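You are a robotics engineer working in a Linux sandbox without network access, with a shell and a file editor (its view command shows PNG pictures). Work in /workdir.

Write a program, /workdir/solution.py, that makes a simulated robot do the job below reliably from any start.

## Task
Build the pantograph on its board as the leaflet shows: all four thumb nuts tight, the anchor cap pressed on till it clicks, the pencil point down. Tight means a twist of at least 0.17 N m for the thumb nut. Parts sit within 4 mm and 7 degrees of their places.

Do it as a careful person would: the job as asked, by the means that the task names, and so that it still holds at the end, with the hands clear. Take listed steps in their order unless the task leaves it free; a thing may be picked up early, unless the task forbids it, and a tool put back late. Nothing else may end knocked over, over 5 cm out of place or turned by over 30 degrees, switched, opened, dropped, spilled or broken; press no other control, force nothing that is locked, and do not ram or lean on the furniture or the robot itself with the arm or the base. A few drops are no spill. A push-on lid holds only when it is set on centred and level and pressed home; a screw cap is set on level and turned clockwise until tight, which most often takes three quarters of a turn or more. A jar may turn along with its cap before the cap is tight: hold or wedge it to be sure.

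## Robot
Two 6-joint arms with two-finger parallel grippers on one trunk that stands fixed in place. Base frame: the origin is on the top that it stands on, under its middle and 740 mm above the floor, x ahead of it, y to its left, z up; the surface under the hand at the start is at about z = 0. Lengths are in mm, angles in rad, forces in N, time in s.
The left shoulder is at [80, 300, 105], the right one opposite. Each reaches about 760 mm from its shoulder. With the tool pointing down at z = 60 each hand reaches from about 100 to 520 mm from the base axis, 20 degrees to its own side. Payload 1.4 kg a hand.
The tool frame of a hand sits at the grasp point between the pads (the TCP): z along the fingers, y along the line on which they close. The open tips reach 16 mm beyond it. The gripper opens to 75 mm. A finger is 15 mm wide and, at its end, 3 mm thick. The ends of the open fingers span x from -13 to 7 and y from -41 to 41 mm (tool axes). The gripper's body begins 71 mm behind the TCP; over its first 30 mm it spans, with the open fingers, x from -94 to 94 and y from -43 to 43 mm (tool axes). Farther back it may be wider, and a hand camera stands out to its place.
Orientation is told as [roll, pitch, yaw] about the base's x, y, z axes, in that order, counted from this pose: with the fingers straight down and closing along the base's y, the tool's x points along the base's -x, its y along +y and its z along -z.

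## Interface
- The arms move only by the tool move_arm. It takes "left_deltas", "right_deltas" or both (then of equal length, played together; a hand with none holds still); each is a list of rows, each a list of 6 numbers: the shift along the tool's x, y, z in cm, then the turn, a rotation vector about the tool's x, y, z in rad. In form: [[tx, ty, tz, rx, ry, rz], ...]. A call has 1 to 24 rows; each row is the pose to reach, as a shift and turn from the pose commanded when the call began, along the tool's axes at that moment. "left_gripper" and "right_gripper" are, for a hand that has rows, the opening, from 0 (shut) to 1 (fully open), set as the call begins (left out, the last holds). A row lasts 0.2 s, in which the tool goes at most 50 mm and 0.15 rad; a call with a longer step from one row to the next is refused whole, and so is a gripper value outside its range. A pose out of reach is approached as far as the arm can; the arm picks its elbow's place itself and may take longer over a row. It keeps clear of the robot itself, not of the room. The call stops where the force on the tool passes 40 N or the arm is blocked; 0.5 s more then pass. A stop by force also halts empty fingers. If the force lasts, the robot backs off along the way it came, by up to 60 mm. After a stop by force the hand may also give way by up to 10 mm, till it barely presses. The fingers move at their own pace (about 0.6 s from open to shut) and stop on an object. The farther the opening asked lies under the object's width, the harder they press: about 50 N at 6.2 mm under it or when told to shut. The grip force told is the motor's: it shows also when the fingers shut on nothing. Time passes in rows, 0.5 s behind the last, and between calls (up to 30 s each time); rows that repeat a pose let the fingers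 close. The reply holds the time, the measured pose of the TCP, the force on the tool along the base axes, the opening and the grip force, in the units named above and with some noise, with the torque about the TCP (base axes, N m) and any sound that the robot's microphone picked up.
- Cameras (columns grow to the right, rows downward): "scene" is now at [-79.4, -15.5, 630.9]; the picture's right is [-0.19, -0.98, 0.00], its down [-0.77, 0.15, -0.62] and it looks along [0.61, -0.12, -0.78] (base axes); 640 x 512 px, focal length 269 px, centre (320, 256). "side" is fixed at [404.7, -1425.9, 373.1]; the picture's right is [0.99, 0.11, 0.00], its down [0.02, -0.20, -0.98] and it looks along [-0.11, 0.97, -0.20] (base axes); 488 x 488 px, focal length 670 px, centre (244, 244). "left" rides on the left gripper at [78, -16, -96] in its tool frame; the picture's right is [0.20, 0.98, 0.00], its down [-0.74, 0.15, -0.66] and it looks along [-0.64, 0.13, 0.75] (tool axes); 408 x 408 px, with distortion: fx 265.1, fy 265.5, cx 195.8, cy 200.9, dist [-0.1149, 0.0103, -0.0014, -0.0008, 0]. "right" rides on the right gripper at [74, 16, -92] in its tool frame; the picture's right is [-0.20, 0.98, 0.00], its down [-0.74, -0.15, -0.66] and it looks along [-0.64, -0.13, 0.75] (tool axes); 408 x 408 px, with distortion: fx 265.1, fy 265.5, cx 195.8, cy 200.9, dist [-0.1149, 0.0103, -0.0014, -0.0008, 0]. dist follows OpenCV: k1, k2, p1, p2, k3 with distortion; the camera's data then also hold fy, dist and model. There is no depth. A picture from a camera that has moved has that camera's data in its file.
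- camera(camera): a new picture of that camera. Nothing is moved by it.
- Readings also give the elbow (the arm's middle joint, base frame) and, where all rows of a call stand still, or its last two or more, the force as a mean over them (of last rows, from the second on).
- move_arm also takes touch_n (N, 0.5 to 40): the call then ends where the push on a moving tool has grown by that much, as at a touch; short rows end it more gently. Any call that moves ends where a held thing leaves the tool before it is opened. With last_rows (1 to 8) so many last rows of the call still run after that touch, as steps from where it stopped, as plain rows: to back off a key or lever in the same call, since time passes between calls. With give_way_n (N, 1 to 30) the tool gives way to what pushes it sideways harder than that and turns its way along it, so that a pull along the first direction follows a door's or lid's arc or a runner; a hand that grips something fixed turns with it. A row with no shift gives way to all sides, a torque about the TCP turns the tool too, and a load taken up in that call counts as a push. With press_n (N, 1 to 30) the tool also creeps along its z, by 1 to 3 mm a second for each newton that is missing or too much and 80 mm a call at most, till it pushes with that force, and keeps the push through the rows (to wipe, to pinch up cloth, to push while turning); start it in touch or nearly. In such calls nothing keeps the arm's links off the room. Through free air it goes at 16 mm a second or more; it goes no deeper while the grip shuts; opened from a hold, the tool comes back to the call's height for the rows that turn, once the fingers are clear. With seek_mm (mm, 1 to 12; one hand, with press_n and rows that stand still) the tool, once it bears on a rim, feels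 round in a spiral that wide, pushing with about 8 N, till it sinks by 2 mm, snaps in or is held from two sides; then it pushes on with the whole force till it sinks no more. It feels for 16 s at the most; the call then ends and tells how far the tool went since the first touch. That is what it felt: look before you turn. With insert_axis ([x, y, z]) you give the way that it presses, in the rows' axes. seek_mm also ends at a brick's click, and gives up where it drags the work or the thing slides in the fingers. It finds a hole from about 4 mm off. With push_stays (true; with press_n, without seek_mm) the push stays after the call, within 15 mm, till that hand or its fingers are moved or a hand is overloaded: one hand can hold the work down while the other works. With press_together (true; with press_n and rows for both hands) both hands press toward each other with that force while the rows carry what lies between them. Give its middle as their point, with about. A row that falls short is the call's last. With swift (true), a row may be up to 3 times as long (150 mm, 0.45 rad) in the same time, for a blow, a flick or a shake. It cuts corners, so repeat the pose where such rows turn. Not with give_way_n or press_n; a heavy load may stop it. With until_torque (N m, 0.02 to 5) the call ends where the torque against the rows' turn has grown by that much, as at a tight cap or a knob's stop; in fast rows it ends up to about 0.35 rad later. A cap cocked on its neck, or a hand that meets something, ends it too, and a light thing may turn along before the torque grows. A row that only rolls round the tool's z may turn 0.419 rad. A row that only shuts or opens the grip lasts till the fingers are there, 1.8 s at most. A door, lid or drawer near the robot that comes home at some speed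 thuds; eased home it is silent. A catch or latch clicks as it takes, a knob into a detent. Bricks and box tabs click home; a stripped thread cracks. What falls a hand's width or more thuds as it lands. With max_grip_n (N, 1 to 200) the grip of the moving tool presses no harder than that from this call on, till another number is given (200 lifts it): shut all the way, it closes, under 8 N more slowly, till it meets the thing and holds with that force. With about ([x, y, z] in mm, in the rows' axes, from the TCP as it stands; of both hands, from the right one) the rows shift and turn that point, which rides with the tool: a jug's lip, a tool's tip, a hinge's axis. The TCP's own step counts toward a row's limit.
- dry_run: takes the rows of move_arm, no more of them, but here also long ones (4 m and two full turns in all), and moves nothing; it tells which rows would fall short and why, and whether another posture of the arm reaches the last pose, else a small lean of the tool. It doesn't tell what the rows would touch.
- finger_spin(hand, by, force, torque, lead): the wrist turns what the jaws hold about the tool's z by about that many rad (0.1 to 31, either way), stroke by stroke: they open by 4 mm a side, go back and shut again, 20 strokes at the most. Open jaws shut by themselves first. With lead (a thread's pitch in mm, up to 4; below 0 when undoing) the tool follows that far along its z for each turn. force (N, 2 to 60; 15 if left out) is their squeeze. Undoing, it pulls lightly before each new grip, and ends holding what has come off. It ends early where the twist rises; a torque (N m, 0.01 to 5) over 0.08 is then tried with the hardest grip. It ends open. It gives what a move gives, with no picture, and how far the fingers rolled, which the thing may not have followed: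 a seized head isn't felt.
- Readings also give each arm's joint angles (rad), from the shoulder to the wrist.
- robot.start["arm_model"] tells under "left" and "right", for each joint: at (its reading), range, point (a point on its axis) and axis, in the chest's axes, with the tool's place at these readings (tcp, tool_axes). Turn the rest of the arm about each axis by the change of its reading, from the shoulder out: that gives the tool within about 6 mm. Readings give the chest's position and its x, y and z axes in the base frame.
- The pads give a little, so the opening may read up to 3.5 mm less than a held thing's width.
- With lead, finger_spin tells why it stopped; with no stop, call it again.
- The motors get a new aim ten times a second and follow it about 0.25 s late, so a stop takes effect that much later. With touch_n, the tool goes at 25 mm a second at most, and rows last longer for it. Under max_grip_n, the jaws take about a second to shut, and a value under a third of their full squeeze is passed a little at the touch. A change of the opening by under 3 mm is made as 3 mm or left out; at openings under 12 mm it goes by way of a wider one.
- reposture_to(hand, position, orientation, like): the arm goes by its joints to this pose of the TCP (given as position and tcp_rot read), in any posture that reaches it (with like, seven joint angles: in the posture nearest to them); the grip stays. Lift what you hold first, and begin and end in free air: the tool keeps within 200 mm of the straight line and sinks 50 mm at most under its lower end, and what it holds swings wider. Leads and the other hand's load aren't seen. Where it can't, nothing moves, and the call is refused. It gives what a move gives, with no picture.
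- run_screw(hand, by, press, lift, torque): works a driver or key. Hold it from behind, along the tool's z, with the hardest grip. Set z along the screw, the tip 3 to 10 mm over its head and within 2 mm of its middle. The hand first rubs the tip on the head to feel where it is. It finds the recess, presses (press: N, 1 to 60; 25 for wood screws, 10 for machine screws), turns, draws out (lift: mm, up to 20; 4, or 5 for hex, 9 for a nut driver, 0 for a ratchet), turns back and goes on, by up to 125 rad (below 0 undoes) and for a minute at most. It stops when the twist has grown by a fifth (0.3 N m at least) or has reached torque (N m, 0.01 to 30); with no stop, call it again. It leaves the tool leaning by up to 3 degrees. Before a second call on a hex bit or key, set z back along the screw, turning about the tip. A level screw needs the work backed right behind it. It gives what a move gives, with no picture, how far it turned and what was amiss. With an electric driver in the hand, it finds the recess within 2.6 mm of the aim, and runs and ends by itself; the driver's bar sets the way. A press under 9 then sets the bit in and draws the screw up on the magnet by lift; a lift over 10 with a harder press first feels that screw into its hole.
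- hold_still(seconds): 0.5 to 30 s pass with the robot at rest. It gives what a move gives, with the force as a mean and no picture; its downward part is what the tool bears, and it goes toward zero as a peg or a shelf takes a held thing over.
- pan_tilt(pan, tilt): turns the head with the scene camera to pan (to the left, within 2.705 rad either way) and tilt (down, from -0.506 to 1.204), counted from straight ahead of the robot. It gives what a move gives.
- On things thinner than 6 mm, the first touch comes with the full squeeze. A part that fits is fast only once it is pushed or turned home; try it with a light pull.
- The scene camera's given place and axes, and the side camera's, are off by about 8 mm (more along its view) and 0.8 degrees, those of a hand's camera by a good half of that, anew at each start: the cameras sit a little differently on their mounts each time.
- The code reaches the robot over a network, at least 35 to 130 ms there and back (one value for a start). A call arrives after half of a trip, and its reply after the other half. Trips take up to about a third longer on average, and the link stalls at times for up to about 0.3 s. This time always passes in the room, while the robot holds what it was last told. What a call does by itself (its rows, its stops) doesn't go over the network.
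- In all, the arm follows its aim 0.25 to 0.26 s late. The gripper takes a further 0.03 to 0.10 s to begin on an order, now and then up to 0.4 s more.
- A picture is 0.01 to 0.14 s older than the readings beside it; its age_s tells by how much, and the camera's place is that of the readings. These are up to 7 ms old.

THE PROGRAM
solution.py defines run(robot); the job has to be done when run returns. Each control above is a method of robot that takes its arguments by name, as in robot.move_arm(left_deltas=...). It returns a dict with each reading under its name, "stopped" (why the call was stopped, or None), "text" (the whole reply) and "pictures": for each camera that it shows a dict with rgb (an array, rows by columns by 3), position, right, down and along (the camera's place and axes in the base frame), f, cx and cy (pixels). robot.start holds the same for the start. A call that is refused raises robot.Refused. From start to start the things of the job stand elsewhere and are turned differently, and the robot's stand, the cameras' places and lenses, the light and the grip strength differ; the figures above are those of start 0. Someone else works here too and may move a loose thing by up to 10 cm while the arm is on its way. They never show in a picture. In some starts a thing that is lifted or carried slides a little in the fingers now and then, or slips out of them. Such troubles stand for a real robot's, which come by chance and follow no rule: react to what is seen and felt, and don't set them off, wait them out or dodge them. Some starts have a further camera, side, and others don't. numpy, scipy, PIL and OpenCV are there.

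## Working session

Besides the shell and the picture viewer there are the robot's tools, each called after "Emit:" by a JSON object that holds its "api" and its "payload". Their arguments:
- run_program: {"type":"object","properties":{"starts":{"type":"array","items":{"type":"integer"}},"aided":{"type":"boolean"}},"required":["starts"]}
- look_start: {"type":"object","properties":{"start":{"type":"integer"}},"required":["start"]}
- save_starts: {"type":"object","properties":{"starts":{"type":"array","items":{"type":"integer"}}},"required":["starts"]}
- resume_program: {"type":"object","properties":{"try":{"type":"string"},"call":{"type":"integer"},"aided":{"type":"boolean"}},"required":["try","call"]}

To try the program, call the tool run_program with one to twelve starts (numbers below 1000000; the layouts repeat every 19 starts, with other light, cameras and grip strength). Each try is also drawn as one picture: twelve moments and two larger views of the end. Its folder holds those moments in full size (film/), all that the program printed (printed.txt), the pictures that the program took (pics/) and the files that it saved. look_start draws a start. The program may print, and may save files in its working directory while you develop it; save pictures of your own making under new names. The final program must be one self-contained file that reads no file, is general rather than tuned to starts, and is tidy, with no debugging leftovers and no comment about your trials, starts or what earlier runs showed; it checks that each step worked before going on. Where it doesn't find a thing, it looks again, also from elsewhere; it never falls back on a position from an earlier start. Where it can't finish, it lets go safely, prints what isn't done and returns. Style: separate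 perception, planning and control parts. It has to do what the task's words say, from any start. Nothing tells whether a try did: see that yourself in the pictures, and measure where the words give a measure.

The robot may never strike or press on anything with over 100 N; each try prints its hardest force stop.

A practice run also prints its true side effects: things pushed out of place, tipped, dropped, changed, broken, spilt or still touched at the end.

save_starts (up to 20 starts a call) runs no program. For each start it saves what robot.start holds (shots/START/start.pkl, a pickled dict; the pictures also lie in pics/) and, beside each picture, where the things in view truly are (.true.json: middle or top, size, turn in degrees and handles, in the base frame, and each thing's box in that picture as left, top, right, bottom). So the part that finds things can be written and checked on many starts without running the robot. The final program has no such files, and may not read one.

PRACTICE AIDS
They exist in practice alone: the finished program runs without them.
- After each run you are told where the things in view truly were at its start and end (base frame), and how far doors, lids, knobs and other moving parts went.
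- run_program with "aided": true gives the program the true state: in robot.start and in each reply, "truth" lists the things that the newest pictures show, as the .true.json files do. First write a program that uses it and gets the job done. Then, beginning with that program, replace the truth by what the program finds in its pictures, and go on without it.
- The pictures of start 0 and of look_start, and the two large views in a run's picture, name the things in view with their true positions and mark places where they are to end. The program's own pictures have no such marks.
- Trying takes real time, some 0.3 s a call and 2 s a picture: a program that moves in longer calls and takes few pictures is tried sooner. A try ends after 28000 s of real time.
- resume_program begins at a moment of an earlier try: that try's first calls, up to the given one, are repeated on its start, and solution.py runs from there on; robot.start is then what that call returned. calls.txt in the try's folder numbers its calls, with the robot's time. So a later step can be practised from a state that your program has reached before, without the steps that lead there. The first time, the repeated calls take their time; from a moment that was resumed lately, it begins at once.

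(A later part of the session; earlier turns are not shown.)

```bash
cd /workdir; cat src/g_planning.py
```

```text
# ======================================================================================================
# Planning: keeping clear
# ======================================================================================================

OPEN_WIDTH, TIP = 75.0, 16.0
PLAY_TO_GRIP, PUSHING_WIDTH = 14.0, 12.0
WORK_MARGIN = 0.04
STEEPEST = 58 * DEG
HOUSING_SKIN = skin_of(housing_solids(), 12)
HOUSING_EDGES = np.vstack([solid.edges[:, 0] for solid in housing_solids()])
FINGER_SKIN = np.vstack([skin_of([solid], step) for solid, step in zip(finger_solids(1), (4, 6, 10))])
FINGER_SKIN[FINGER_SKIN[:, 2] > 0, 2] *= TIP / FINGER[0, 0, 2]


def gripper_points(*widths):
    return np.vstack([(FINGER_SKIN + Y * width / 2) * [1, side, 1] for width in widths for side in (1, -1)] + [HOUSING_SKIN])


def clear_of_robot(tools, slack=0.0):
    """For each pose, whether the gripper's housing and the wrist keep away from the mast and the arms' feet."""
    housing, wrist = (np.einsum('nij,kj->nki', tools[:, :3, :3], points) + tools[:, None, :3, 3]
                      for points in (HOUSING_EDGES, [LINKS[5]]))
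    posts = [((-10, 0), 72, 128)] + [(arm_base(hand), 90, 153) for hand in HANDS]
    return np.all([np.minimum(apart(housing, post).min(1) - near, apart(wrist, post)[:, 0] - far) > -slack
                   for post, near, far in posts], 0)


def strain(hand, tools, headroom=0.0):
    """How awkward it is for the arm to work at poses and up to headroom over them; infinite where it cannot."""
    low, high = (hand.model.joints_roughly(shift(0, 0, up) @ tools) for up in (0, headroom))
    margin, tilt = np.minimum(joint_margin(low), joint_margin(high)), np.arccos(np.clip(-tools[:, 2, 2], -1, 1))
    cost = (0.1 / np.clip(margin, WORK_MARGIN, 0.3) + 0.15 * low[:, 5] ** 2 + 4 * np.maximum(low[:, 1] - 0.8, 0)
            + 2.5 * tilt + 15 * np.maximum(tilt - 32 * DEG, 0))
    return np.where((margin > WORK_MARGIN) & (tilt < STEEPEST) & clear_of_robot(tools), cost, np.inf)


def route(hand, goal, width, lowest):
    """Joint readings for a way to the goal: straight up, across at the lowest clear height, straight down. Near the
    arm's foot the way across may have to bulge outward."""
    terrain, start = Terrain(hand.world), hand.tool
    points = gripper_points(hand.width, width)
    if hand.held:
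        points = np.vstack([points, carry(hand.held.pose, hand.held.kind.skin)])
    best = -np.inf, None
    for radius, height in itertools.product((0, 230), np.arange(max(min(start[2, 3], goal[2, 3]), lowest), 230, 12)):
        ends = [shift(0, 0, max(height - pose[2, 3], 0)) @ pose for pose in (start, goal)]
        try:
            up, down = hand.line(ends[0]), hand.line(ends[1], goal)[::-1] + hand.line(goal, goal)
            across = [hand.nearest(outward(hand, pose, radius)) for pose in ends] + down[:1]
        except Setback:
            continue
        tools = np.array([hand.model.tool(joints) for a, b in zip(up[-1:] + across, across)
                          for joints in np.linspace(a, b, int(np.abs(b - a).max() / 0.025) + 2)])
        gap = min(terrain.gap(tools, points, 18).min(), 18 if clear_of_robot(tools, 8).all() else 5)
        if gap >= min(18, 8 + 0.15 * np.linalg.norm(place_of(goal) - place_of(start)) + 20 * np.abs(up[-1] - down[0]).max()):
            return up, across, down
        best = max(best, (gap, (up, across, down)), key=lambda pair: pair[0])
    if best[0] < 4:
        raise Setback(f'no clear way for the {hand.name} hand')
    return best[1]


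def outward(hand, pose, radius):
    """The pose, moved out to this distance from the arm's foot if it is nearer."""
    ray = (place_of(pose) - arm_base(hand.name)) * [1, 1, 0]
    return shift(*unit(ray) * max(radius - np.linalg.norm(ray), 0)) @ pose


def leaning_out(hand, place, lean):
    """The turn that points a tool at a place away from the arm's foot, which lets it reach farther."""
    return turn(unit(np.cross(place - arm_base(hand.name), Z)) * lean)


def viewpoints(bench, place, distance, hands):
    """A hand, and two poses of its tool from which its camera sees a place from different sides."""
    terrain, yaws, best = Terrain(bench.world), np.arange(24) * 15 * DEG, (np.inf, None, None)
    for hand in hands:
        ways = [(lean * DEG, farther) for lean in (0, 10, 20, 32, 44, -14, -28) for farther in (0, 25, 50)]
        tools = np.array([shift(*place) @ leaning_out(hand, place, lean) @ turn(Z * yaw) @ DOWN
                          @ shift(25, 0, -distance - farther) for yaw in yaws for lean, farther in ways])
        clear = terrain.gap(shift(0, 0, -8) @ tools, gripper_points(OPEN_WIDTH), 18) >= 18
        costs = np.where(clear, strain(hand, tools), np.inf).reshape(len(yaws), -1) + [farther / 40 for _, farther in ways]
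        tools, costs = tools.reshape(len(yaws), -1, 4, 4)[range(len(yaws)), costs.argmin(1)], costs.min(1)
        pairs = costs + costs[:, None] + 6 * np.maximum(90 * DEG - np.abs(wrap(yaws - yaws[:, None])), 0) + hand.parked
        if pairs.min() < best[0]:
            pair = tools[list(np.unravel_index(pairs.argmin(), pairs.shape))]
            best = pairs.min(), hand, sorted(pair, key=lambda tool: abs(hand.model.joints_roughly(tool)[5] - hand.joints[5]))
    if best[1] is None:
        raise Setback('a place cannot be looked at')
    return best[1:]


# ======================================================================================================
# Planning: which hand takes a part, with which grip, and where it sets the part down in between
# ======================================================================================================

RELAY = 5.0
PRESSING_REACH = 350.0
PUSH_LENGTHS = np.arange(0, 161, 10)
STOPS = [(x, y) for x in (115, 145) for y in (-90, -30, 30, 90)]


@functools.lru_cache(None)
def grips_of(kind):
    """The tool's poses in the part's axes with which it can be held, and what speaks against each."""
    grips = []
    if kind.is_bar:
        for (rank, x), depth, half, lean in itertools.product(enumerate(kind.zone), (6.0, 2.5), (0, np.pi)[:3 - kind.turns],
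                                                              np.arange(-30, 31, 10) * DEG):
            back = shift(0, 0, (depth - 7 * abs(np.sin(lean))) / np.cos(lean) - TIP)
            grips.append((shift(x, 0, BAR_THICKNESS / 2) @ turn(Z * half) @ turn(Y * lean) @ DOWN @ back,
                          0.3 * rank + 0.4 * (6 - depth)))
    else:
        low, high = kind.zone
        lying = carry(kind.lying(turn(Y * 90 * DEG)), kind.middle)[2]
        for lean in np.arange(-174, 181, 6) * DEG if high else np.arange(-90, 91, 6) * DEG:
            sin, cos = abs(np.sin(lean)), np.cos(lean)
            height = low + 6.5 * sin if cos > -0.01 else high - 6.5 * sin
            beyond = min(5 * sin, lying - 1.6 - 6.5 * abs(cos)) if sin > 0.7 else 4 * sin
            azimuths = (0, 15, 30, 45) if kind.turns and sin < 0.51 else (0, 30) if kind.turns else (0,)
            for azimuth, aside in itertools.product(azimuths, (0, 4.5, -4) if high and sin > 0.4 else (0,)):
                grips.append((turn(Z * azimuth * DEG) @ shift(-np.sign(lean) * beyond, 0, height) @ turn(Y * lean) @ DOWN
                              @ shift(aside, 0, -TIP), 0.7 * abs(aside)))
    return [np.array(column) for column in zip(*grips)]


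def stances(hands, terrain, kind, grips, poses, headroom):
    """What it costs each hand to hold the part with each grip in each pose."""
    tools, points = poses[None] @ grips[:, None], gripper_points(kind.width + PLAY_TO_GRIP)
    costs = np.full((len(hands), *tools.shape[:2]), np.inf)
    fair = (-tools[..., 2, 2] > np.cos(STEEPEST)) & (np.abs(tools[..., 2, 1]) < (0.3 if kind.is_bar or kind.turns else 0.14))
    costs[:, fair] = [strain(hand, tools[fair], headroom) for hand in hands]
    fair = np.isfinite(costs).any(0)
    if fair.any():
        touching, raised = terrain.gap(tools[fair], points, 1.5), terrain.gap(shift(0, 0, 7) @ tools[fair], points, 9)
        costs[:, fair] += np.where(touching > -0.5, 5 * np.maximum(1.2 - touching, 0) + 0.35 * (9 - raised), np.inf)
    return costs


def stops_for(terrain, kind):
    """Free places between the arms for the part. For each, the poses that it may be let go in, their cost, and the
    poses in which it then lies."""
    if kind.is_bar:
        ways = [turn(Z * yaw * DEG) for yaw in range(0, 360 // kind.turns, 15)]
    else:
        ways = [turn(Z * yaw * DEG) @ turn(Y * 90 * DEG) for yaw in range(0, 360, 45)] + [np.eye(4)] * (0 in kind.rests)
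    slants = (0,) if kind.is_bar or 0 not in kind.rests else (0, 9, -9, 18, -18)
    for way in ways:
        poses = np.array([kind.lying(way @ equal @ turn(Y * slant * DEG)) for slant in slants for equal in kind.equals])
        costs = np.repeat([0.4 * (slant / 9) ** 2 for slant in slants], len(kind.equals))
        free = [shift(*stop) for stop in STOPS if terrain.gap(shift(*stop, 19) @ poses[:1], kind.skin, 18)[0] >= 18]
        for place in free if kind.is_bar else [free[k] for k in RANDOM.permutation(len(free))[:3]]:
            yield place @ poses, costs, place @ poses[:len(kind.equals)]


def sweeps(costs):
    """For a round part's stances, through how many of its equal poses the hand can go on clockwise from each."""
    able = np.isfinite(costs)
    return np.cumprod([np.roll(able, step, -1) for step in range(able.shape[-1])], 0).sum(0) - 1


class Transfer:
    """A hand takes a part, seen in the pose source, with a grip and sets it down in the pose target."""

    def __init__(self, hand, grip, source, target, final):
        self.hand, self.grip, self.source, self.target, self.final = hand, grip, source, target, final


def plan_transfer(bench, part, seat, noise):
    """The first of the transfers that bring the part to its seat most easily, or None if it cannot be taken as it
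    lies; noise gives other ones a chance."""
    kind, hands, terrain = part.kind, bench.hands, Terrain(bench.world, [part])
    grips, against = grips_of(kind)
    sources, seats = bench.pose(part) @ kind.equals, seat.pose(bench) @ kind.equals
    taking = stances(hands, terrain, kind, grips, sources, lift_for(part) - 8) + against[:, None]
    taking += noise * RANDOM.random(taking.shape[:2])[..., None] + noise * RANDOM.random(taking.shape)
    if not np.isfinite(taking).any():
        return None
    seating = stances(hands, terrain, kind, grips, seats, seat.entry + 7)
    seating += 8 * np.maximum(np.arccos(np.clip(-grips[:, 2, 2], -1, 1)) - 15 * DEG, 0)[:, None]
    if part.name == 'thumb nut':
        seating += np.where(sweeps(seating) >= 4, 14 / np.maximum(sweeps(seating), 1), np.inf)
    if part.name == 'anchor cap':
        levers = np.array([apart(place_of(seats[0]), arm_base(hand.name)) for hand in hands])
        seating += 0.1 * np.maximum(levers - PRESSING_REACH, 0)[:, None, None]
    endings = [(seating, seats)]
    if (taking.min(-1) + seating.min(-1)).min() > RELAY + 3:
        stops = [(stances(hands, terrain, kind, grips, poses, 12) + costs + RELAY, poses,
                  stances(hands, terrain, kind, grips, lying, 12).min(-1) + against)
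                 for poses, costs, lying in stops_for(terrain, kind)]
        for _ in range(3):
            onward = np.min([costs.min(-1) for costs, _ in endings], 0)
            endings[1:] = [(costs + (again + onward).min(), poses) for costs, poses, again in stops]
    costs, poses = min(endings, key=lambda ending: (taking.min(-1) + ending[0].min(-1)).min())
    total = taking.min(-1) + costs.min(-1)
    if not np.isfinite(total.min()):
        return None
    hand, grip = np.unravel_index(total.argmin(), total.shape)
    say('PLAN', part.name, 'cost %.1f take %.1f' % (total.min(), taking[hand, grip].min()), 'direct %.1f' % (taking.min(-1) + seating.min(-1)).min(), hands[hand].name, 'final' if poses is seats else 'relay', 'grip', place_of(grips[grip]), 'lean %.0f' % (np.arctan2(-grips[grip][0, 2], -grips[grip][2, 2]) / DEG), 'q', *[hands[hand].model.joints_roughly(p @ grips[grip]) for p in (sources[taking[hand, grip].argmin()], poses[costs[hand, grip].argmin()])])  # DEV
    return Transfer(hands[hand], grips[grip], sources[taking[hand, grip].argmin()], poses[costs[hand, grip].argmin()],
                    poses is seats)


def lift_for(part):
    return TUBE_TOP + 5 if part.name == 'pencil' else 20.0


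def plan_stop(bench, hand, anyhow):
    """Where to set down what the hand holds, or None. With anyhow, it need not stay as it is set down."""
    kind, terrain = hand.held.kind, Terrain(bench.world)
    ways = [(poses, costs) for poses, costs, _ in stops_for(terrain, kind)]
    if anyhow:
        attitude = shift(*-place_of(bench.pose(hand.held))) @ bench.pose(hand.held)
        ways += [(np.array([shift(*stop) @ kind.lying(turn(Z * yaw * DEG) @ attitude) for yaw in range(0, 360, 30)]), 50)
                 for stop in STOPS]
    stops = [(stances([hand], terrain, kind, inverse(hand.held.pose)[None], poses, 12)[0, 0] + costs, poses)
             for poses, costs in ways]
    costs, poses = min(stops, key=lambda stop: stop[0].min(), default=(np.array([np.inf]), None))
    return poses[costs.argmin()] if np.isfinite(costs.min()) else None


def push_ways(bench, terrain, part):
    """For each heading, the shifts of a part along it, and how bad a place each of them leaves it in."""
    middle, skin = bench.middle(part), carry(bench.pose(part), part.kind.skin)
    around = np.vstack([ring(18, 0), ring(30, 0)])
    for yaw in yaw_of(bench.board_near(middle).pose) + np.arange(24) * 15 * DEG:
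        ways = np.outer(PUSH_LENGTHS, turn(Z * yaw)[:3, 0])
        ends = middle + ways
        sunk = np.mean(terrain.under(skin + ways[:, None]) > skin[:, 2] + 2.5, 1)
        free = (sunk < sunk[0] + 0.04) & (ends[:, 0] > 100) & (abs(ends[:, 1]) < max(abs(middle[1]) + 20, 400))
        reach = np.min([apart(ends, arm_base(hand)) for hand in HANDS], 0)
        crowded = np.mean(terrain.under(ends[:, None] + around) > skin[:, 2].min() + 4, 1)
        costs = PUSH_LENGTHS / 60 + 8 * crowded + 0.2 * np.maximum(np.abs(reach - 297) - 83, 0)
        yield yaw, ways, np.where(np.cumprod(free) & (PUSH_LENGTHS >= 30), costs, np.inf)


def plan_push(bench, part, noise):
    """For a part that cannot be taken where it lies: a hand, its opening, its tool's pose behind the part, and the way
    along which it shoves the part to a freer place. The part lies against the edges of the half-open fingers, or else
    against the flat of the shut ones; they pass just over the table, or else topple it by its top."""
    terrain, middle = Terrain(bench.world, [part]), bench.middle(part)
    skin, plans = carry(bench.pose(part), part.kind.skin) - middle * [1, 1, 0], []
    pushers = [(np.pi, PUSHING_WIDTH, 0), (np.pi / 2, 0, 1.5), (-np.pi / 2, 0, 1.5)]
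    heights = [(max(skin[:, 2].min(), 0) + 6, 0), (skin[:, 2].max() - 4, np.where(PUSH_LENGTHS > 40, np.inf, 5))]
    for (yaw, ways, outcome), hand in itertools.product(push_ways(bench, terrain, part), bench.hands):
        behind = (skin @ turn(Z * yaw)[:3, 0]).min() - 11
        for (spin, width, against), lean in itertools.product(pushers, np.arange(-24, 25, 12) * DEG):
            attitude = leaning_out(hand, middle, lean) @ turn(Z * (yaw + spin)) @ DOWN @ shift(0, 0, -TIP)
            for (height, risk), aside in itertools.product(heights, (0, 3, -3, 6, -6)):
                start = shift(*middle[:2], height) @ shift(*carry(turn(Z * yaw), (behind, aside, 0))) @ attitude
                plans.append((hand, width, start, ways, outcome + against + risk + 0.3 * abs(aside) + noise * RANDOM.random()))
    best = (np.inf,)
    for hand, width, start, ways, costs in sorted(plans, key=lambda plan: plan[-1].min()):
        if costs.min() >= best[0]:
            break
        tools = start + np.pad(ways[..., None], ((0, 0), (0, 1), (3, 0)))
        effort = np.maximum.accumulate(strain(hand, tools, 10))
        if (effort + costs).min() < best[0]:
            gaps = np.minimum.accumulate(terrain.gap(tools, gripper_points(width), 4.5))
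            costs = np.where(gaps > 1, costs + effort + 0.5 * (4.5 - gaps), np.inf)
            best = min(best, (costs.min(), hand, width, start, ways[costs.argmin()]), key=lambda plan: plan[0])
    if not np.isfinite(best[0]):
        raise Setback(f'the {part.name} can be neither taken nor moved')
    say('PUSH', part.name, 'cost %.1f' % best[0], best[1].name, 'width', best[2], 'from', middle, 'tip', carry(best[3], Z * TIP) - middle * [1, 1, 0], 'z', best[3][:3, 2], 'by', best[4])  # DEV
    return best[1:]


def sweep_of(bench, hand):
    """How far the hand can turn the round part that it holds, clockwise from where it is."""
    part = hand.held
    poses = np.array([about(bench.middle(part), equal) @ bench.pose(part) for equal in part.kind.equals])
    costs = stances([hand], Terrain(bench.world), part.kind, inverse(part.pose)[None], shift(0, 0, 2) @ poses, 0)
    costs[..., 0] = 0
    return max(sweeps(costs)[0, 0, 0], 1) * 2 * np.pi / len(poses)


def plan_stroke(bench, nut, pose):
    """The hand that can turn the nut best, its tool's pose at the start of a stroke, and the stroke's angle."""
    kind = nut.kind
    grips = np.array([shift(0, 0, 2.5) @ grip for grip, against in zip(*grips_of(kind))
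                      if -grip[2, 2] > np.cos(32 * DEG) and not against])
    costs = stances(bench.hands, Terrain(bench.world, [nut]), kind, grips, pose @ kind.equals, 5)
    lengths = np.minimum(sweeps(costs), 13)
    parked = np.array([hand.parked for hand in bench.hands])[:, None, None]
    costs = np.where(lengths >= 2, 30 / np.maximum(lengths, 1) + costs.min(-1, keepdims=True) + 0.1 * costs + 0.5 * parked, np.inf)
    if not np.isfinite(costs.min()):
        raise Setback('no hand can turn a nut')
    hand, grip, start = np.unravel_index(costs.argmin(), costs.shape)
    return bench.hands[hand], pose @ kind.equals[start] @ grips[grip], lengths[hand, grip, start] * 2 * np.pi / len(kind.equals)
```

```bash
cd /workdir; cat src/h_control.py
```

```text
# ======================================================================================================
# Control: soft joints with friction
# ======================================================================================================

ROW_TIME, MOST_ROWS, ROW_SHIFT, ROW_TURN = 0.2, 24, 48.0, 0.145
FAST, STEADY, SLOW = 190.0, 60.0, 25.0
JOINT_LAG = np.array([0.06, 0.05, 0.05, 0.14, 0.14, 0.14])
STIFFNESS = np.array([80.0, 80.0, 80.0, 10.0, 10.0, 10.0])
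PULSE_GAIN = np.array([0.2, 0.6, 0.47, 0.35, 0.37, 0.36])
THREAD_LEAD = 1.25


def friction_band(joints):
    """How far the command has to lead each joint, upward and downward, to make it move."""
    out = 2.64 * np.sin(joints[1]) - 0.8
    middle, half = np.array([0, 0, -3, 0, 0, 0]), np.array([5, 18 + 4.5 * out, 18, 17, 15, 14])
    return (middle + half) * MRAD, (middle - half) * MRAD


def pulse_for(joints, change):
    """How far one row has to swing out to leave each joint moved by a few mrad."""
    out = 2.64 * np.sin(joints[1]) - 0.8
    up, down = np.array([10, 28.5 + 8.6 * out, 23, 12, 20, 17]), -np.array([10, 37 + 10 * out, 27, 24, 27, 24])
    return np.where(np.abs(change) < 0.3 * MRAD, 0, np.where(change > 0, up, down) * MRAD + change / PULSE_GAIN)


def eased(angle, step):
    """The angle row by row, as much of it as one call can take, with gentle ends."""
    count = min(int(angle / step) + 1, MOST_ROWS - 2)
    return np.cumsum(np.r_[0.5, np.ones(count - 1), 0.5]) * min(step, angle / count)


class Hand:
    """One arm. Poses given to it are true ones. aim is what the motors were last told; a stop changes that for both
    arms, and it is then not known."""

    def __init__(self, robot, world, name):
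        self.robot, self.world, self.name = robot, world, name
        start = robot.start
        self.model = world.add_arm(name, joints_for(name, read_pose(start, name)))
        mount = inverse(read_pose(start, name)) @ camera_pose(start['pictures'][name])
        self.camera = world.add('camera', [], self.model, mount, spread(3.7, 3.7, 4, 0.005, 0.005, 0.005))
        self.fingers = [world.add('finger', finger_solids(side), self.model, np.eye(4)) for side in (1, -1)]
        self.palm = world.add('palm', palm_solids(), self.model, np.eye(4))
        self.aim, self.held, self.other, self.parked, self.finger_looks = None, None, None, False, 0
        self.stiction, self.clicked = np.zeros((2, 6)), False
        self.note(start)

    @property
    def joints(self):
        return self.model.joints

    @property
    def tool(self):
        return self.model.tool()

    def note(self, reply):
        self.reply, self.width = reply, reply[self.name + '_gripper_width']
        self.squeeze = reply[self.name + '_grasp_force']
        self.listen(reply)
        self.world.arm_moved(self.name, joints_for(self.name, read_pose(reply, self.name)))
        for finger, side in zip(self.fingers, (1, -1)):
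            finger.pose = shift(0, side * self.width / 2, 0)

    def listen(self, reply):
        self.clicked |= any(sound in reply.get('text', '').partition('heard')[2] for sound in ('snap', 'click'))
        if 'heard' in reply.get('text', ''): say('HEARD', reply['text'].partition('heard')[2][:60])  # DEV

    def call(self, control, **arguments):
        try:
            self.note(control(**arguments))
        except self.robot.Refused as refusal:
            self.aim = self.other.aim = None
            raise Setback(f'a move of the {self.name} arm was refused: {refusal}')

    def synchronise(self):
        """Tells the motors the pose that they read, so that the command is known again."""
        self.aim = self.joints.clip(JOINT_LOW + 0.01, JOINT_HIGH - 0.01)
        pose = forward(self.name, self.aim)[0]
        angles = Rotation.from_matrix((pose @ DOWN)[:3, :3]).as_euler('xyz')
        self.call(self.robot.reposture_to, hand=self.name, position=place_of(pose).tolist(), orientation=angles.tolist())

    def send(self, aims, width=None, **options):
        """Plays joint commands, one a row; a step too long for a row takes several. True if a stop that was asked
        for has ended it."""
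        if self.aim is None:
            self.synchronise()
        rows, last = [], self.aim
        for aim in np.clip(aims, JOINT_LOW + 0.004, JOINT_HIGH - 0.004):
            step = twist_of(inverse(forward(self.name, last)[0]) @ forward(self.name, aim)[0])
            count = int(max(np.linalg.norm(step[:3]) / ROW_SHIFT, np.linalg.norm(step[3:]) / ROW_TURN)) + 1
            rows += list(np.linspace(last, aim, count + (count > 1) + 1)[1:])
            last = aim
        if width is not None:
            options[self.name + '_gripper'] = float(np.clip(width / OPEN_WIDTH, 0, 1))
        for chunk in np.array_split(rows, -(-len(rows) // MOST_ROWS)):
            back = inverse(forward(self.name, self.aim)[0])
            deltas = [(twist_of(back @ forward(self.name, aim)[0]) * [0.1, 0.1, 0.1, 1, 1, 1]).tolist() for aim in chunk]
            before = self.joints.copy(), self.aim  # DEV
            self.call(self.robot.move_arm, **{self.name + '_deltas': deltas}, **options)
            self.aim = chunk[-1]
            log_move(self, before, chunk)  # DEV
            if 'as far as the arm can' in self.reply['text']: say('SHORT', [line for line in self.reply['text'].splitlines() if 'as far as' in line], chunk[-1])  # DEV
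            stop = self.reply['stopped']
            if stop or 'as far as the arm can' in self.reply['text']:
                self.aim = self.other.aim = None
                if not stop:
                    raise OutOfReach(f'the {self.name} arm has fallen short')
                if 'until_torque' in options and 'torque' in stop:
                    return True
                raise Setback(f'the {self.name} arm was stopped: {stop}')
        return False

    def leading(self, path):
        """The commands under which the joints follow a path in spite of their friction and lag."""
        path = np.array(path)
        steps = np.diff(np.vstack([self.joints, path]), axis=0)
        way = np.clip(np.cumsum(steps, 0) - np.cumsum(np.vstack([np.zeros((3, 6)), steps]), 0)[:-3], -1, 1)
        way = np.where(np.abs(path - self.joints).max(0) < 1.5 * MRAD, 0, np.clip(way / MRAD, -1, 1))
        up, down = np.array([friction_band(joints) for joints in path]).transpose(1, 0, 2)
        aims = path + np.where(way > 0, up, -down) * way
        aims[:-1] += JOINT_LAG / ROW_TIME * steps[1:]
        return list(aims)

    def follow(self, path, width=None):
        """Runs through joint readings, one a row, and rests at the last with no strain on the joints."""
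        aims = self.leading(path)
        self.send(aims + [aims[-1], path[-1]], width)

    def pace(self, waypoints, speed, start=None):
        """Joint readings row by row along straight lines in joint space, easing in and out."""
        points = np.array([self.joints if start is None else start] + list(waypoints))
        poses = [forward(self.name, joints)[0] for joints in points]
        costs = [max(np.linalg.norm(twist[:3]), 330 * np.linalg.norm(twist[3:]), 300 * np.abs(b - a).max(), 1e-6)
                 for twist, a, b in zip([twist_of(inverse(p) @ q) for p, q in zip(poses, poses[1:])], points, points[1:])]
        marks = np.r_[0, np.cumsum(costs)]
        count = int(marks[-1] / (speed * ROW_TIME)) + 1
        steps = np.r_[0.5, np.ones(count - 1), 0.5, 0.2] if speed > SLOW else np.ones(count)
        at = np.cumsum(steps) / steps.sum() * marks[-1]
        return np.array([np.interp(at, marks, column) for column in points.T]).T

    def line(self, goal, start=None):
        """Joint readings along the tool's straight way to a pose; it leans outward where it must."""
        start = self.tool if start is None else start
        twist = twist_of(inverse(start) @ goal)
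        count = int(max(np.linalg.norm(twist[:3]) / 12, np.linalg.norm(twist[3:]) / 0.1)) + 1
        return [self.nearest(start @ pose_of(twist * k / count)) for k in range(1, count + 1)]

    def nearest(self, tool):
        """Joint readings for the tool's place, with the least outward lean that brings it within reach."""
        for lean in np.arange(50) * DEG:
            joints = self.model.joints_to_read(about(place_of(tool), leaning_out(self, place_of(tool), lean)) @ tool)
            if joint_margin(joints) >= 0.02:
                return joints
        raise Setback(f'the {self.name} hand cannot reach')

    def glide(self, goal, speed=SLOW, width=None):
        self.follow(self.pace(self.line(goal), speed), width)

    def error_at(self, goal, point, joints=None):
        """The twist from the tool to the goal at a point that rides with it, and how the joints change it."""
        joints = self.joints if joints is None else joints
        tool = self.model.tool(joints)
        here = carry(tool, point)
        error = np.r_[carry(goal, point) - here, twist_of(goal @ inverse(tool))[3:]]
        return error, adjoint(shift(*-here)) @ forward(self.name, self.model.true_joints(joints))[1]

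    def jog(self, change):
        """Moves the joints a little; small changes are made by a pulse whose size is learnt as it goes."""
        here = self.joints
        with contextlib.suppress(OutOfReach):
            if np.abs(change).max() > 16 * MRAD:
                return self.follow([here + change / 2, here + change])
            ways, pulse = ((change < 0).astype(int), range(6)), pulse_for(here, change)
            self.send([here, here + pulse + np.sign(pulse) * self.stiction[ways], here])
            short = np.sign(pulse) * (change - (self.joints - here)) / PULSE_GAIN
            self.stiction[ways] = (self.stiction[ways] + 0.5 * short.clip(-0.008, 0.008)).clip(-0.01, 0.025)

    def correct(self, error, rates, tolerance):
        """One jog toward less error, with the wrist alone where that is enough; False if none is needed."""
        if np.all(np.abs(error) < tolerance):
            return False
        room = np.array([np.minimum(JOINT_LOW + 0.025 - self.joints, 0), np.maximum(JOINT_HIGH - 0.025 - self.joints, 0)])
        for chosen in ([3], [4], [5], [3, 4], [3, 4, 5], [1, 3, 4, 5], [0, 3, 4, 5], [0, 1, 3, 4, 5], [0, 1, 2, 3, 4, 5]):
            change = np.zeros(6)
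            change[chosen] = lsq_linear(rates[:, chosen] / tolerance[:, None], error / tolerance, room[:, chosen], 'bvls').x
            if np.all(np.abs(error - rates @ change) < 0.7 * tolerance):
                break
        self.jog(change)
        return True

    def trim(self, goal, point, tolerance, tries=6):
        for _ in range(tries):
            if not self.correct(*self.error_at(goal, point), tolerance):
                return

    def sunk(self, depth, point):
        """The joint readings after the shoulder alone has lowered a point of the tool by this much."""
        joints, goal = self.joints.copy(), carry(self.tool, point)[2] - depth
        for _ in range(3):
            x, y, z = carry(self.model.tool(joints), point) - arm_base(self.name)
            joints[1] += (z + arm_base(self.name)[2] - goal) / (np.hypot(x, y) - LINKS[0][0])
        return joints

    def sink(self, depth, point, push=0.0, speed=12.0):
        """Lowers a point of the tool by the shoulder alone, while friction holds the other joints. If it is held up
        at the end of its way, it bears down with about push newtons."""
        count = int(abs(depth) / (speed * ROW_TIME)) + 1
        lever = np.linalg.norm((carry(self.tool, point) - arm_base(self.name))[:2]) / 1000
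        goal = self.sunk(depth, point) + np.eye(6)[1] * push * lever / STIFFNESS[1]
        aims = self.leading(np.linspace(self.joints, goal, count + 1)[1:])
        self.send(aims + aims[-1:])

    def press(self, point, forces):
        """Bears down at a point of the tool with each force in turn till something snaps in; tells whether it has."""
        start, rates, last = self.joints, self.error_at(self.tool, point)[1][2] / 1000, 0.0
        for force in forces:
            if self.clicked:
                break
            aims = [start - rates * share / STIFFNESS for share in np.linspace(last, force, 3)[1:]]
            try:
                self.send(aims + aims[-1:] * 2)
            except Setback:
                break
            last = force
            say('press', force, self.reply[self.name + '_contact_force'], self.reply['text'].partition('heard')[2])  # DEV
        self.send(list(np.linspace(self.joints if self.aim is None else self.aim, self.joints, 4)[1:]))
        return self.clicked

    def screw(self, centre, angle, step):
        """Joint readings that take the tool clockwise round an upright thread, easing in, as far as the arm can go."""
        path = []
        for turned in eased(angle, step):
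            screwed = shift(0, 0, -turned * THREAD_LEAD / (2 * np.pi)) @ about(centre, turn(-Z * turned))
            joints = self.model.joints_to_read(screwed @ self.tool)
            if joint_margin(joints) < 0.02:
                break
            path.append(joints)
        return np.array(path).reshape(-1, 6)

    def relax(self, width=None, rows=1, **options):
        self.send([self.joints] * rows, width, **options)

    def set_width(self, width, **options):
        self.send([self.joints if self.aim is None else self.aim] * 2, width, **options)


def camera_pose(picture):
    left, _, right = np.linalg.svd(np.array([picture['right'], picture['down'], picture['along']], float).T)
    pose = shift(*picture['position'])
    pose[:3, :3] = left @ right
    return pose
```

```bash
cd /workdir; cat src/i_skills.py
```

```text
# ======================================================================================================
# Control: getting about, and finding a part with the hands' cameras
# ======================================================================================================

PARKED = np.array([1.65, 0.25, -0.1, -0.15, 0, 0])
OVER_ALL = 130.0
SEARCH_PLACES = [np.array([x, y, 10.0]) for y in (0, -170, 170, -340, 340, -510, 510) for x in (200, 370)]


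def travel(hand, goal, width=None, lowest=0.0):
    """Takes the hand to a pose in free air."""
    up, across, down = route(hand, goal, hand.width if width is None else width, lowest)
    hand.parked = False
    if np.abs(up[-1] - hand.joints).max() > 0.02:
        hand.follow(hand.pace(up, STEADY * 1.5))
    legs = [hand.pace(across, FAST)]
    if np.abs(down[-1] - down[0]).max() > 0.02:
        legs.append(hand.pace(down, STEADY * 1.5, down[0]))
    hand.follow(np.vstack(legs), width)


def park(hand):
    """Raises the hand and swings it out to its own side."""
    if not hand.parked:
        travel(hand, forward(hand.name, PARKED * [SIDE[hand.name], 1, 1, 1, 1, 1])[0], lowest=OVER_ALL)
        hand.parked = True


def go(hand, goal, width=None):
    """Travels, with the other hand out of the way."""
    park(hand.other)
    travel(hand, goal, width)


def overview(bench):
    """Surveys the table with both arms out of the picture, and from other sides if anything is missing."""
    for hand in bench.hands:
        park(hand)
    bench.astray = False
    for pan in (0.0, -0.4, 0.4):
        bench.survey(pan)
        if all(body.known for body in bench.boards + bench.parts):
            return
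    if not all(board.known for board in bench.boards):
        raise Setback('the boards are not found')


def view_twice(bench, place, distance, hands=None):
    """Takes a hand to two viewpoints of a place, and yields it at each."""
    hand, poses = viewpoints(bench, place, distance, hands or bench.hands)
    for pose in poses:
        go(hand, pose, OPEN_WIDTH)
        yield hand


def inspect(bench, part, place, leads=2):
    """Looks at a place from two sides and finds out how the part lies there; False if it is not there. If it is sighted
    farther off, that lead is followed."""
    bench.forget(part)
    guesses = None
    for hand in view_twice(bench, place, 95 if part.kind.is_bar else 70):
        bench.look(hand)
        if guesses is None:
            sighting = bench.sight(part, place)
            if sighting is None:
                return False
            if apart(place_of(sighting), place) > (45 if leads else 70):
                return leads > 0 and inspect(bench, part, place_of(sighting), leads - 1)
            guesses = bench.guesses(part, sighting)
        guesses = bench.weed(guesses, 12)
        log_guesses(bench, guesses)  # DEV
    if guesses and guesses[0].score > 0.55 and not guesses[0].ends.all():
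        end = carry(bench.pose(guesses[0].near) @ guesses[0].pose, end_patches(part)[np.abs(guesses[0].ends).argmin(), 0])
        for hand in view_twice(bench, end, 95):
            bench.look(hand)
            guesses = bench.weed(guesses, 12)
            log_guesses(bench, guesses)  # DEV
            if not guesses or guesses[0].ends.all():
                break
    if not guesses or guesses[0].score < 0.55:
        bench.forget(part)
        return False
    bench.adopt(guesses[0])
    say('ADOPTED', part.name, truth_of(bench, part))  # DEV
    bench.find_parts(part)
    return True


def locate(bench, part):
    """Makes sure of how the part lies. Where it is not, looks for it from the head, and then all over the table."""
    last = bench.middle(part) if part.known else bench.home(part)
    if part.known and inspect(bench, part, last):
        return
    overview(bench)
    places = sorted(SEARCH_PLACES, key=lambda place: min(apart(place, last) + 50, apart(place, bench.home(part))))
    for place in ([bench.middle(part)] if part.known else []) + places:
        try:
            if inspect(bench, part, place):
                return
        except Setback:
            bench.forget(part)
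    raise Setback(f'the {part.name} is not found')


# ======================================================================================================
# Control: taking parts and setting them down
# ======================================================================================================

LOOSE = np.array([1.0, 1.0, 1.2, 0.02, 0.02, 0.03])
ROUGH = np.array([2.5, 2.5, 3.0, 0.04, 0.04, 0.06])


def close_on(hand, kind):
    hand.set_width(0)
    hand.set_width(0)
    say('gripped', hand.width, hand.squeeze)  # DEV
    if not holds(hand, kind):
        hand.set_width(kind.width + PLAY_TO_GRIP)
        raise Setback('the grip has missed')


def holds(hand, kind):
    return max(kind.width - 4.5, 1.5) < hand.width < kind.width + 2


def take(bench, part, transfer):
    hand, grip, kind = transfer.hand, transfer.grip, part.kind
    bench.world.restate(part, inverse(bench.pose(part)) @ transfer.source)
    go(hand, bench.pose(part) @ grip @ shift(0, 0, -50), kind.width + PLAY_TO_GRIP)
    bench.look(hand)
    expected = bench.middle(part)
    fit = bench.measure(part, sliding(bench.pose(part), 4, 0.05))
    for back, speed, tolerance in ((22, STEADY, ROUGH), (0, SLOW, LOOSE)):
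        say('drift %.1f' % apart(bench.middle(part), expected))  # DEV
        if apart(bench.middle(part), expected) > 8 or not (fit.good or bench.shows(part)):
            raise Setback(f'the {part.name} is no longer where it was')
        hand.glide(bench.pose(part) @ grip @ shift(0, 0, -back), speed)
        fit = bench.look(hand, part, sliding(bench.pose(part), 2, 0.03))
        hand.trim(bench.pose(part) @ grip @ shift(0, 0, -back), Z * 10, tolerance)
    bench.look(hand, part)
    say('before grip', truth_of(bench, part))  # DEV
    close_on(hand, kind)
    hand.clicked = hand.other.clicked = False
    bench.gripped(hand, part, grip)
    hand.glide(shift(0, 0, lift_for(part)) @ hand.tool, SLOW)
    check_grip(bench, hand)


def check_grip(bench, hand):
    """Measures how the part sits in the jaws, where it may have slid."""
    part = hand.held
    if not holds(hand, part.kind):
        raise Setback(f'the {part.name} has slipped out')
    axes = adjoint(inverse(part.pose) @ shift(0, 0, 10))
    bench.world.doubt(part, axes @ spread(0.4, 0.1, 0.4, 0.003, 0.01, 0.003) @ axes.T)
    bench.world.doubt(part, spread(0, 0, 0, 0, 0, 0.05 * part.kind.is_pivot))
    before = part.pose  # DEV
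    bench.look(hand, part, axes @ spread(3, 0.2, 3, 0.01, 0.12, 0.01) @ axes.T)
    say('grip check', twist_of(inverse(before) @ part.pose) * [1, 1, 1, 1e3, 1e3, 1e3], truth_of(bench, part))  # DEV


def let_go(bench, hand, back=30):
    part = hand.held
    hand.relax()
    hand.set_width(part.kind.width + PLAY_TO_GRIP)
    bench.world.hand_over(part, None)
    hand.held = None
    hand.glide(hand.tool @ shift(0, 0, -back), STEADY)


def set_down(bench, hand, target):
    """Lays the held part on the table."""
    part = hand.held
    travel(hand, shift(0, 0, 25) @ target @ inverse(part.pose))
    check_grip(bench, hand)
    goal = shift(0, 0, 4) @ target @ inverse(part.pose)
    hand.glide(goal)
    hand.trim(goal, Z * 10, ROUGH)
    hand.sink(carry(bench.pose(part), part.kind.skin)[:, 2].min() + 1, place_of(part.pose))
    say('set down', truth_of(bench, part))  # DEV
    let_go(bench, hand)


def push_clear(bench, part, noise):
    """Shoves a part to a freer place."""
    hand, width, start, way = plan_push(bench, part, noise)
    pose, near = bench.pose(part), bench.board_near(bench.middle(part))
    legs = np.linspace(0, 1, int(np.linalg.norm(way) / 35) + 2)
    goals = [inverse(bench.pose(near)) @ shift(*step) @ start for step in [Z * 24, *np.outer(legs, way)]]
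    go(hand, shift(0, 0, 45) @ start, width)
    bench.forget(part)
    for goal in goals:
        bench.look(hand)
        hand.glide(bench.pose(near) @ goal)
        hand.trim(bench.pose(near) @ goal, Z * 10, ROUGH * 0.7, tries=3)
    hand.glide(shift(*(Z * 35 - 8 * unit(way))) @ hand.tool, STEADY)
    bench.lay(part, shift(*way) @ pose, sliding(pose, 10, 0.3))


# ======================================================================================================
# Control: fitting parts in
# ======================================================================================================

HOVER = 7.0
# Where a part does not go in, it is tried a little to each side, or turned if it is a pivot.
ASIDE = [shift(x, y) for x, y in ((0, 0), (0, 0), (0.8, 0), (-0.8, 0), (0, 0.8), (0, -0.8))]
ASKEW = [turn(Z * angle * DEG) for angle in (0, 0, 12, -12, 24, -24)]


def facing(part, pose, target):
    """The target, turned about its axis to the one of the part's equal poses that is nearest to this pose."""
    relative = inverse(target) @ pose
    yaw = np.arctan2(relative[1, 0] - relative[0, 1], relative[0, 0] + relative[1, 1])
    return target @ turn(Z * (yaw - wrap(yaw, 2 * np.pi / part.kind.turns) if part.kind.turns else yaw))


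def offset_from(bench, part, seat):
    """The twist from the seat to the part."""
    return twist_of(inverse(facing(part, bench.pose(part), seat.pose(bench))) @ bench.pose(part))


def tool_for(bench, part, seat, height):
    """The tool's pose with which the held part is at a height over its seat."""
    return shift(0, 0, height) @ facing(part, bench.pose(part), seat.pose(bench)) @ inverse(part.pose)


def offset_seen(bench, hand, seat):
    """The held part's offset after a look. Only a bar is long enough to be measured well so near to its seat."""
    bench.look(hand, hand.held if hand.held.kind.is_bar else None)
    say('offset', offset_from(bench, hand.held, seat) * [1, 1, 1, 1e3, 1e3, 1e3], truth_of(bench, hand.held))  # DEV
    return offset_from(bench, hand.held, seat)


def caught(bench, part):
    """Whether the part is a nut that has come down on a stud, or the cap after its click. If it were lifted, it would
    take the work along."""
    if part.name == 'anchor cap':
        return any(hand.clicked for hand in bench.hands)
    tips = [carry(bench.pose(pivot), Z * PIVOT_HEIGHT) for pivot in bench.seated if pivot.kind.is_pivot]
    place = place_of(bench.pose(part))
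    return part.name == 'thumb nut' and any(apart(place, tip) < 3.5 and place[2] < tip[2] for tip in tips)


def sits_in(bench, part, seat):
    offset = offset_from(bench, part, seat)
    return np.linalg.norm(offset[:2]) < 3 and offset[2] < seat.rest + 2.5 and np.linalg.norm(offset[3:]) < 0.25


def line_up(bench, hand, seat):
    """Jogs the held part till a sink of a few millimetres will take it into its seat's mouth; gives that gap."""
    part = hand.held
    for attempt in range(12):
        height = offset_seen(bench, hand, seat)[2]
        if height < seat.entry + 0.5 and not caught(bench, part):
            hand.glide(shift(0, 0, seat.entry + HOVER - height) @ hand.tool)
        for jog in range(3):
            if caught(bench, part):
                return 0.0
            goal, point = tool_for(bench, part, seat, seat.entry), place_of(part.pose)
            gap = offset_from(bench, part, seat)[2] - seat.entry
            error, rates = hand.error_at(goal, point, hand.sunk(gap, point))
            error[2] = np.clip(gap, HOVER - 2.5, HOVER + 1.5) - gap
            say('line up', error * [1, 1, 1, 1e3, 1e3, 1e3])  # DEV
            if not hand.correct(error, rates, seat.tolerance * (1 + 0.05 * attempt)):
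                if not jog:
                    return gap
                break
            if np.all(np.abs(error) < 3 * seat.tolerance):
                break
    raise Setback(f'the {part.name} could not be lined up')


def lower_in(bench, hand, seat, gap):
    """Lowers the lined-up part as far as it goes without force; tells whether that is as far as it should."""
    part, point = hand.held, place_of(hand.held.pose)
    if seat.entry > 12:
        hand.sink(gap + 5, point)
        offset_seen(bench, hand, seat)
        for height in np.linspace(seat.entry - 5, 2, int(seat.entry / 12) + 1)[1:]:
            hand.glide(tool_for(bench, part, seat, height), 12)
            if offset_seen(bench, hand, seat)[2] > height + 5:
                return False
    for push in (1.5, 3.5):
        hand.sink(offset_from(bench, part, seat)[2] - max(seat.rest - 2, 0), point, push)
        say('sunk', push)  # DEV
        if offset_seen(bench, hand, seat)[2] < seat.rest + 2.5:
            break
    return sits_in(bench, part, seat) or caught(bench, part)


def insert(bench, hand, seat, target):
    """Brings the held part into its seat, still held."""
    part = hand.held
    height = max(seat.entry + 22, 42 * part.kind.is_pivot)
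    if caught(bench, part):
        return
    travel(hand, shift(0, 0, height) @ target @ inverse(part.pose))
    try:
        for seat.trial in ASKEW if part.kind.is_pivot else ASIDE:
            check_grip(bench, hand)
            hand.glide(tool_for(bench, part, seat, seat.entry + HOVER))
            if lower_in(bench, hand, seat, line_up(bench, hand, seat)):
                return
            tell('NOT IN', part.name)  # DEV
            bench.unsettle(bench.board, 1, 0.005)
            hand.glide(shift(0, 0, height - offset_from(bench, part, seat)[2]) @ hand.tool)
    finally:
        seat.trial = np.eye(4)
    raise Setback(f'the {part.name} does not go in')


def build_in(bench, part, seat):
    """From now on the part counts as one with the board. A nut is still up on its thread."""
    pose = shift(0, 0, seat.rest * (part.name == 'thumb nut')) @ facing(part, bench.pose(part), seat.pose(bench))
    bench.world.put(part, bench.board, inverse(bench.pose(bench.board)) @ pose, seat.play)
    bench.seated.append(part)
    seat.part = part


def leave_seated(bench, hand, seat):
    """Lets go of the part, and looks whether it sits where it belongs."""
    part = hand.held
    let_go(bench, hand)
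    build_in(bench, part, seat)
    bench.unsettle(bench.board, 1, 0.005)
    if not bench.look(hand, part).good:
        confirm(bench, seat)
    say('SEATED', part.name, offset_from(bench, part, seat) * [1, 1, 1, 1e3, 1e3, 1e3], truth_of(bench, part))  # DEV


def confirm(bench, seat):
    """Looks at a seat from other sides; a part that is not seen in it counts as loose again."""
    part = seat.part
    if not any(bench.look(hand, part).good for hand in view_twice(bench, bench.middle(part), 70)):
        bench.seated.remove(part)
        seat.part = None
        raise Setback(f'the {part.name} is not in its place')


# ======================================================================================================
# Control: screwing the nuts down
# ======================================================================================================

# In N m. The first two count beyond the joints' friction; the proofs, one for each try, are readings with it.
SNUG_TORQUE, TIGHT_TORQUE = 0.1, 0.22
PROOF_TORQUES = (0.34, 0.33, 0.31)
REGRIP = np.array([0.6, 0.6, 1.0, 0.015, 0.015, 0.1])
TURNING_WIDTH = 2 * NUT_RADIUS + 18


def twist(hand, centre, angle, step, torque):
    """Turns what the hand grips clockwise round an upright axis; True if that has ended at the torque."""
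    path = hand.screw(centre, angle, step)
    if len(path) < 2:
        raise Setback('the hand cannot turn the nut')
    aims = hand.leading(path + np.eye(6)[1] * 0.006)
    before = hand.tool  # DEV
    stopped = hand.send(aims + aims[-1:], until_torque=torque)
    say('twist %.0f of %.0f' % (-twist_of(hand.tool @ inverse(before))[5] / DEG % 360, angle / DEG), step, stopped, 'T', hand.reply[hand.name + '_torque'], 'F', hand.reply[hand.name + '_contact_force'], hand.width)  # DEV
    return stopped


def withstands(hand, centre, torque):
    """Leans on a tightened nut degree by degree; True once it holds the torque, False if the fingers slip first."""
    path, readings = hand.screw(centre, 20 * DEG, 1 * DEG), []
    for aim in hand.leading(path)[2:-1] if len(path) > 4 else []:
        hand.send([aim] * 3)
        readings.append(hand.reply[hand.name + '_torque'][2])
        say('proof', hand.reply[hand.name + '_torque'], 'lag %.0f turned %.1f' % ((hand.aim - hand.joints)[5] * 1e3, (path[0] - hand.joints)[5] / DEG))  # DEV
        if readings[-1] > torque or readings[-1] < max(readings) - 0.09:
            break
    return max(readings, default=0) > torque


def swing_back(hand, centre, start):
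    """Takes the open hand back round the nut to the start of a stroke, raised so that it keeps off the bars."""
    angle, raised = twist_of(start @ inverse(hand.tool) @ turn(-Z * 1.5))[5] + 1.5, shift(0, 0, 7) @ start
    arc = [hand.nearest(about(centre, turn(Z * (turned - angle))) @ raised) for turned in np.r_[0, eased(angle, 0.3)]]
    hand.follow(np.vstack([hand.pace(arc[:1], STEADY)[:-1], arc[1:-1], hand.pace([arc[-1], hand.nearest(start)], SLOW, arc[-2])]))


def tighten(bench, seat):
    """Screws a nut down stroke by stroke. Once it is snug, a slow stroke brings it to the torque."""
    nut, stops = seat.part, 0
    hand, start, angle = plan_stroke(bench, nut, shift(*place_of(bench.pose(nut))))
    grip = shift(*-place_of(bench.pose(nut))) @ start

    def stance(back=0):
        return shift(*place_of(bench.pose(nut))) @ grip @ shift(0, 0, -back)

    say('STROKE', hand.name, angle / DEG, hand.model.joints_to_read(start))  # DEV
    go(hand, stance(22), TURNING_WIDTH)
    bench.look(hand, nut)
    hand.trim(stance(22), Z * 10, ROUGH)
    hand.glide(stance())
    for _ in range(int(9 * 2 * np.pi / angle) + 4):
        seen = bench.look(hand, nut).good
        hand.trim(stance(), Z * 10, REGRIP)
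        close_on(hand, nut.kind)
        stopped = twist(hand, bench.middle(nut), angle, *((0.035, TIGHT_TORQUE) if stops else (0.14, SNUG_TORQUE)))
        tight = stops and stopped and withstands(hand, bench.middle(nut), min(PROOF_TORQUES[:stops]))
        stops = stops + 1 if stopped else 0
        hand.relax(TURNING_WIDTH, rows=2)
        bench.world.doubt(nut, spread(0.4, 0.4, 0.7, 0.005, 0.005, 0))
        bench.unsettle(bench.board, 0.7, 0.005)
        seen |= bench.look(hand, nut).good
        say('nut', offset_from(bench, nut, seat) * [1, 1, 1, 1e3, 1e3, 1e3], truth_of(bench, nut))  # DEV
        if tight or not seen:
            hand.glide(hand.tool @ shift(0, 0, -30), STEADY)
            if not tight:
                confirm(bench, seat)
            break
        swing_back(hand, bench.middle(nut), stance())
    if not tight or offset_from(bench, nut, seat)[2] > 3:
        raise Setback('a thumb nut is not tight')
```

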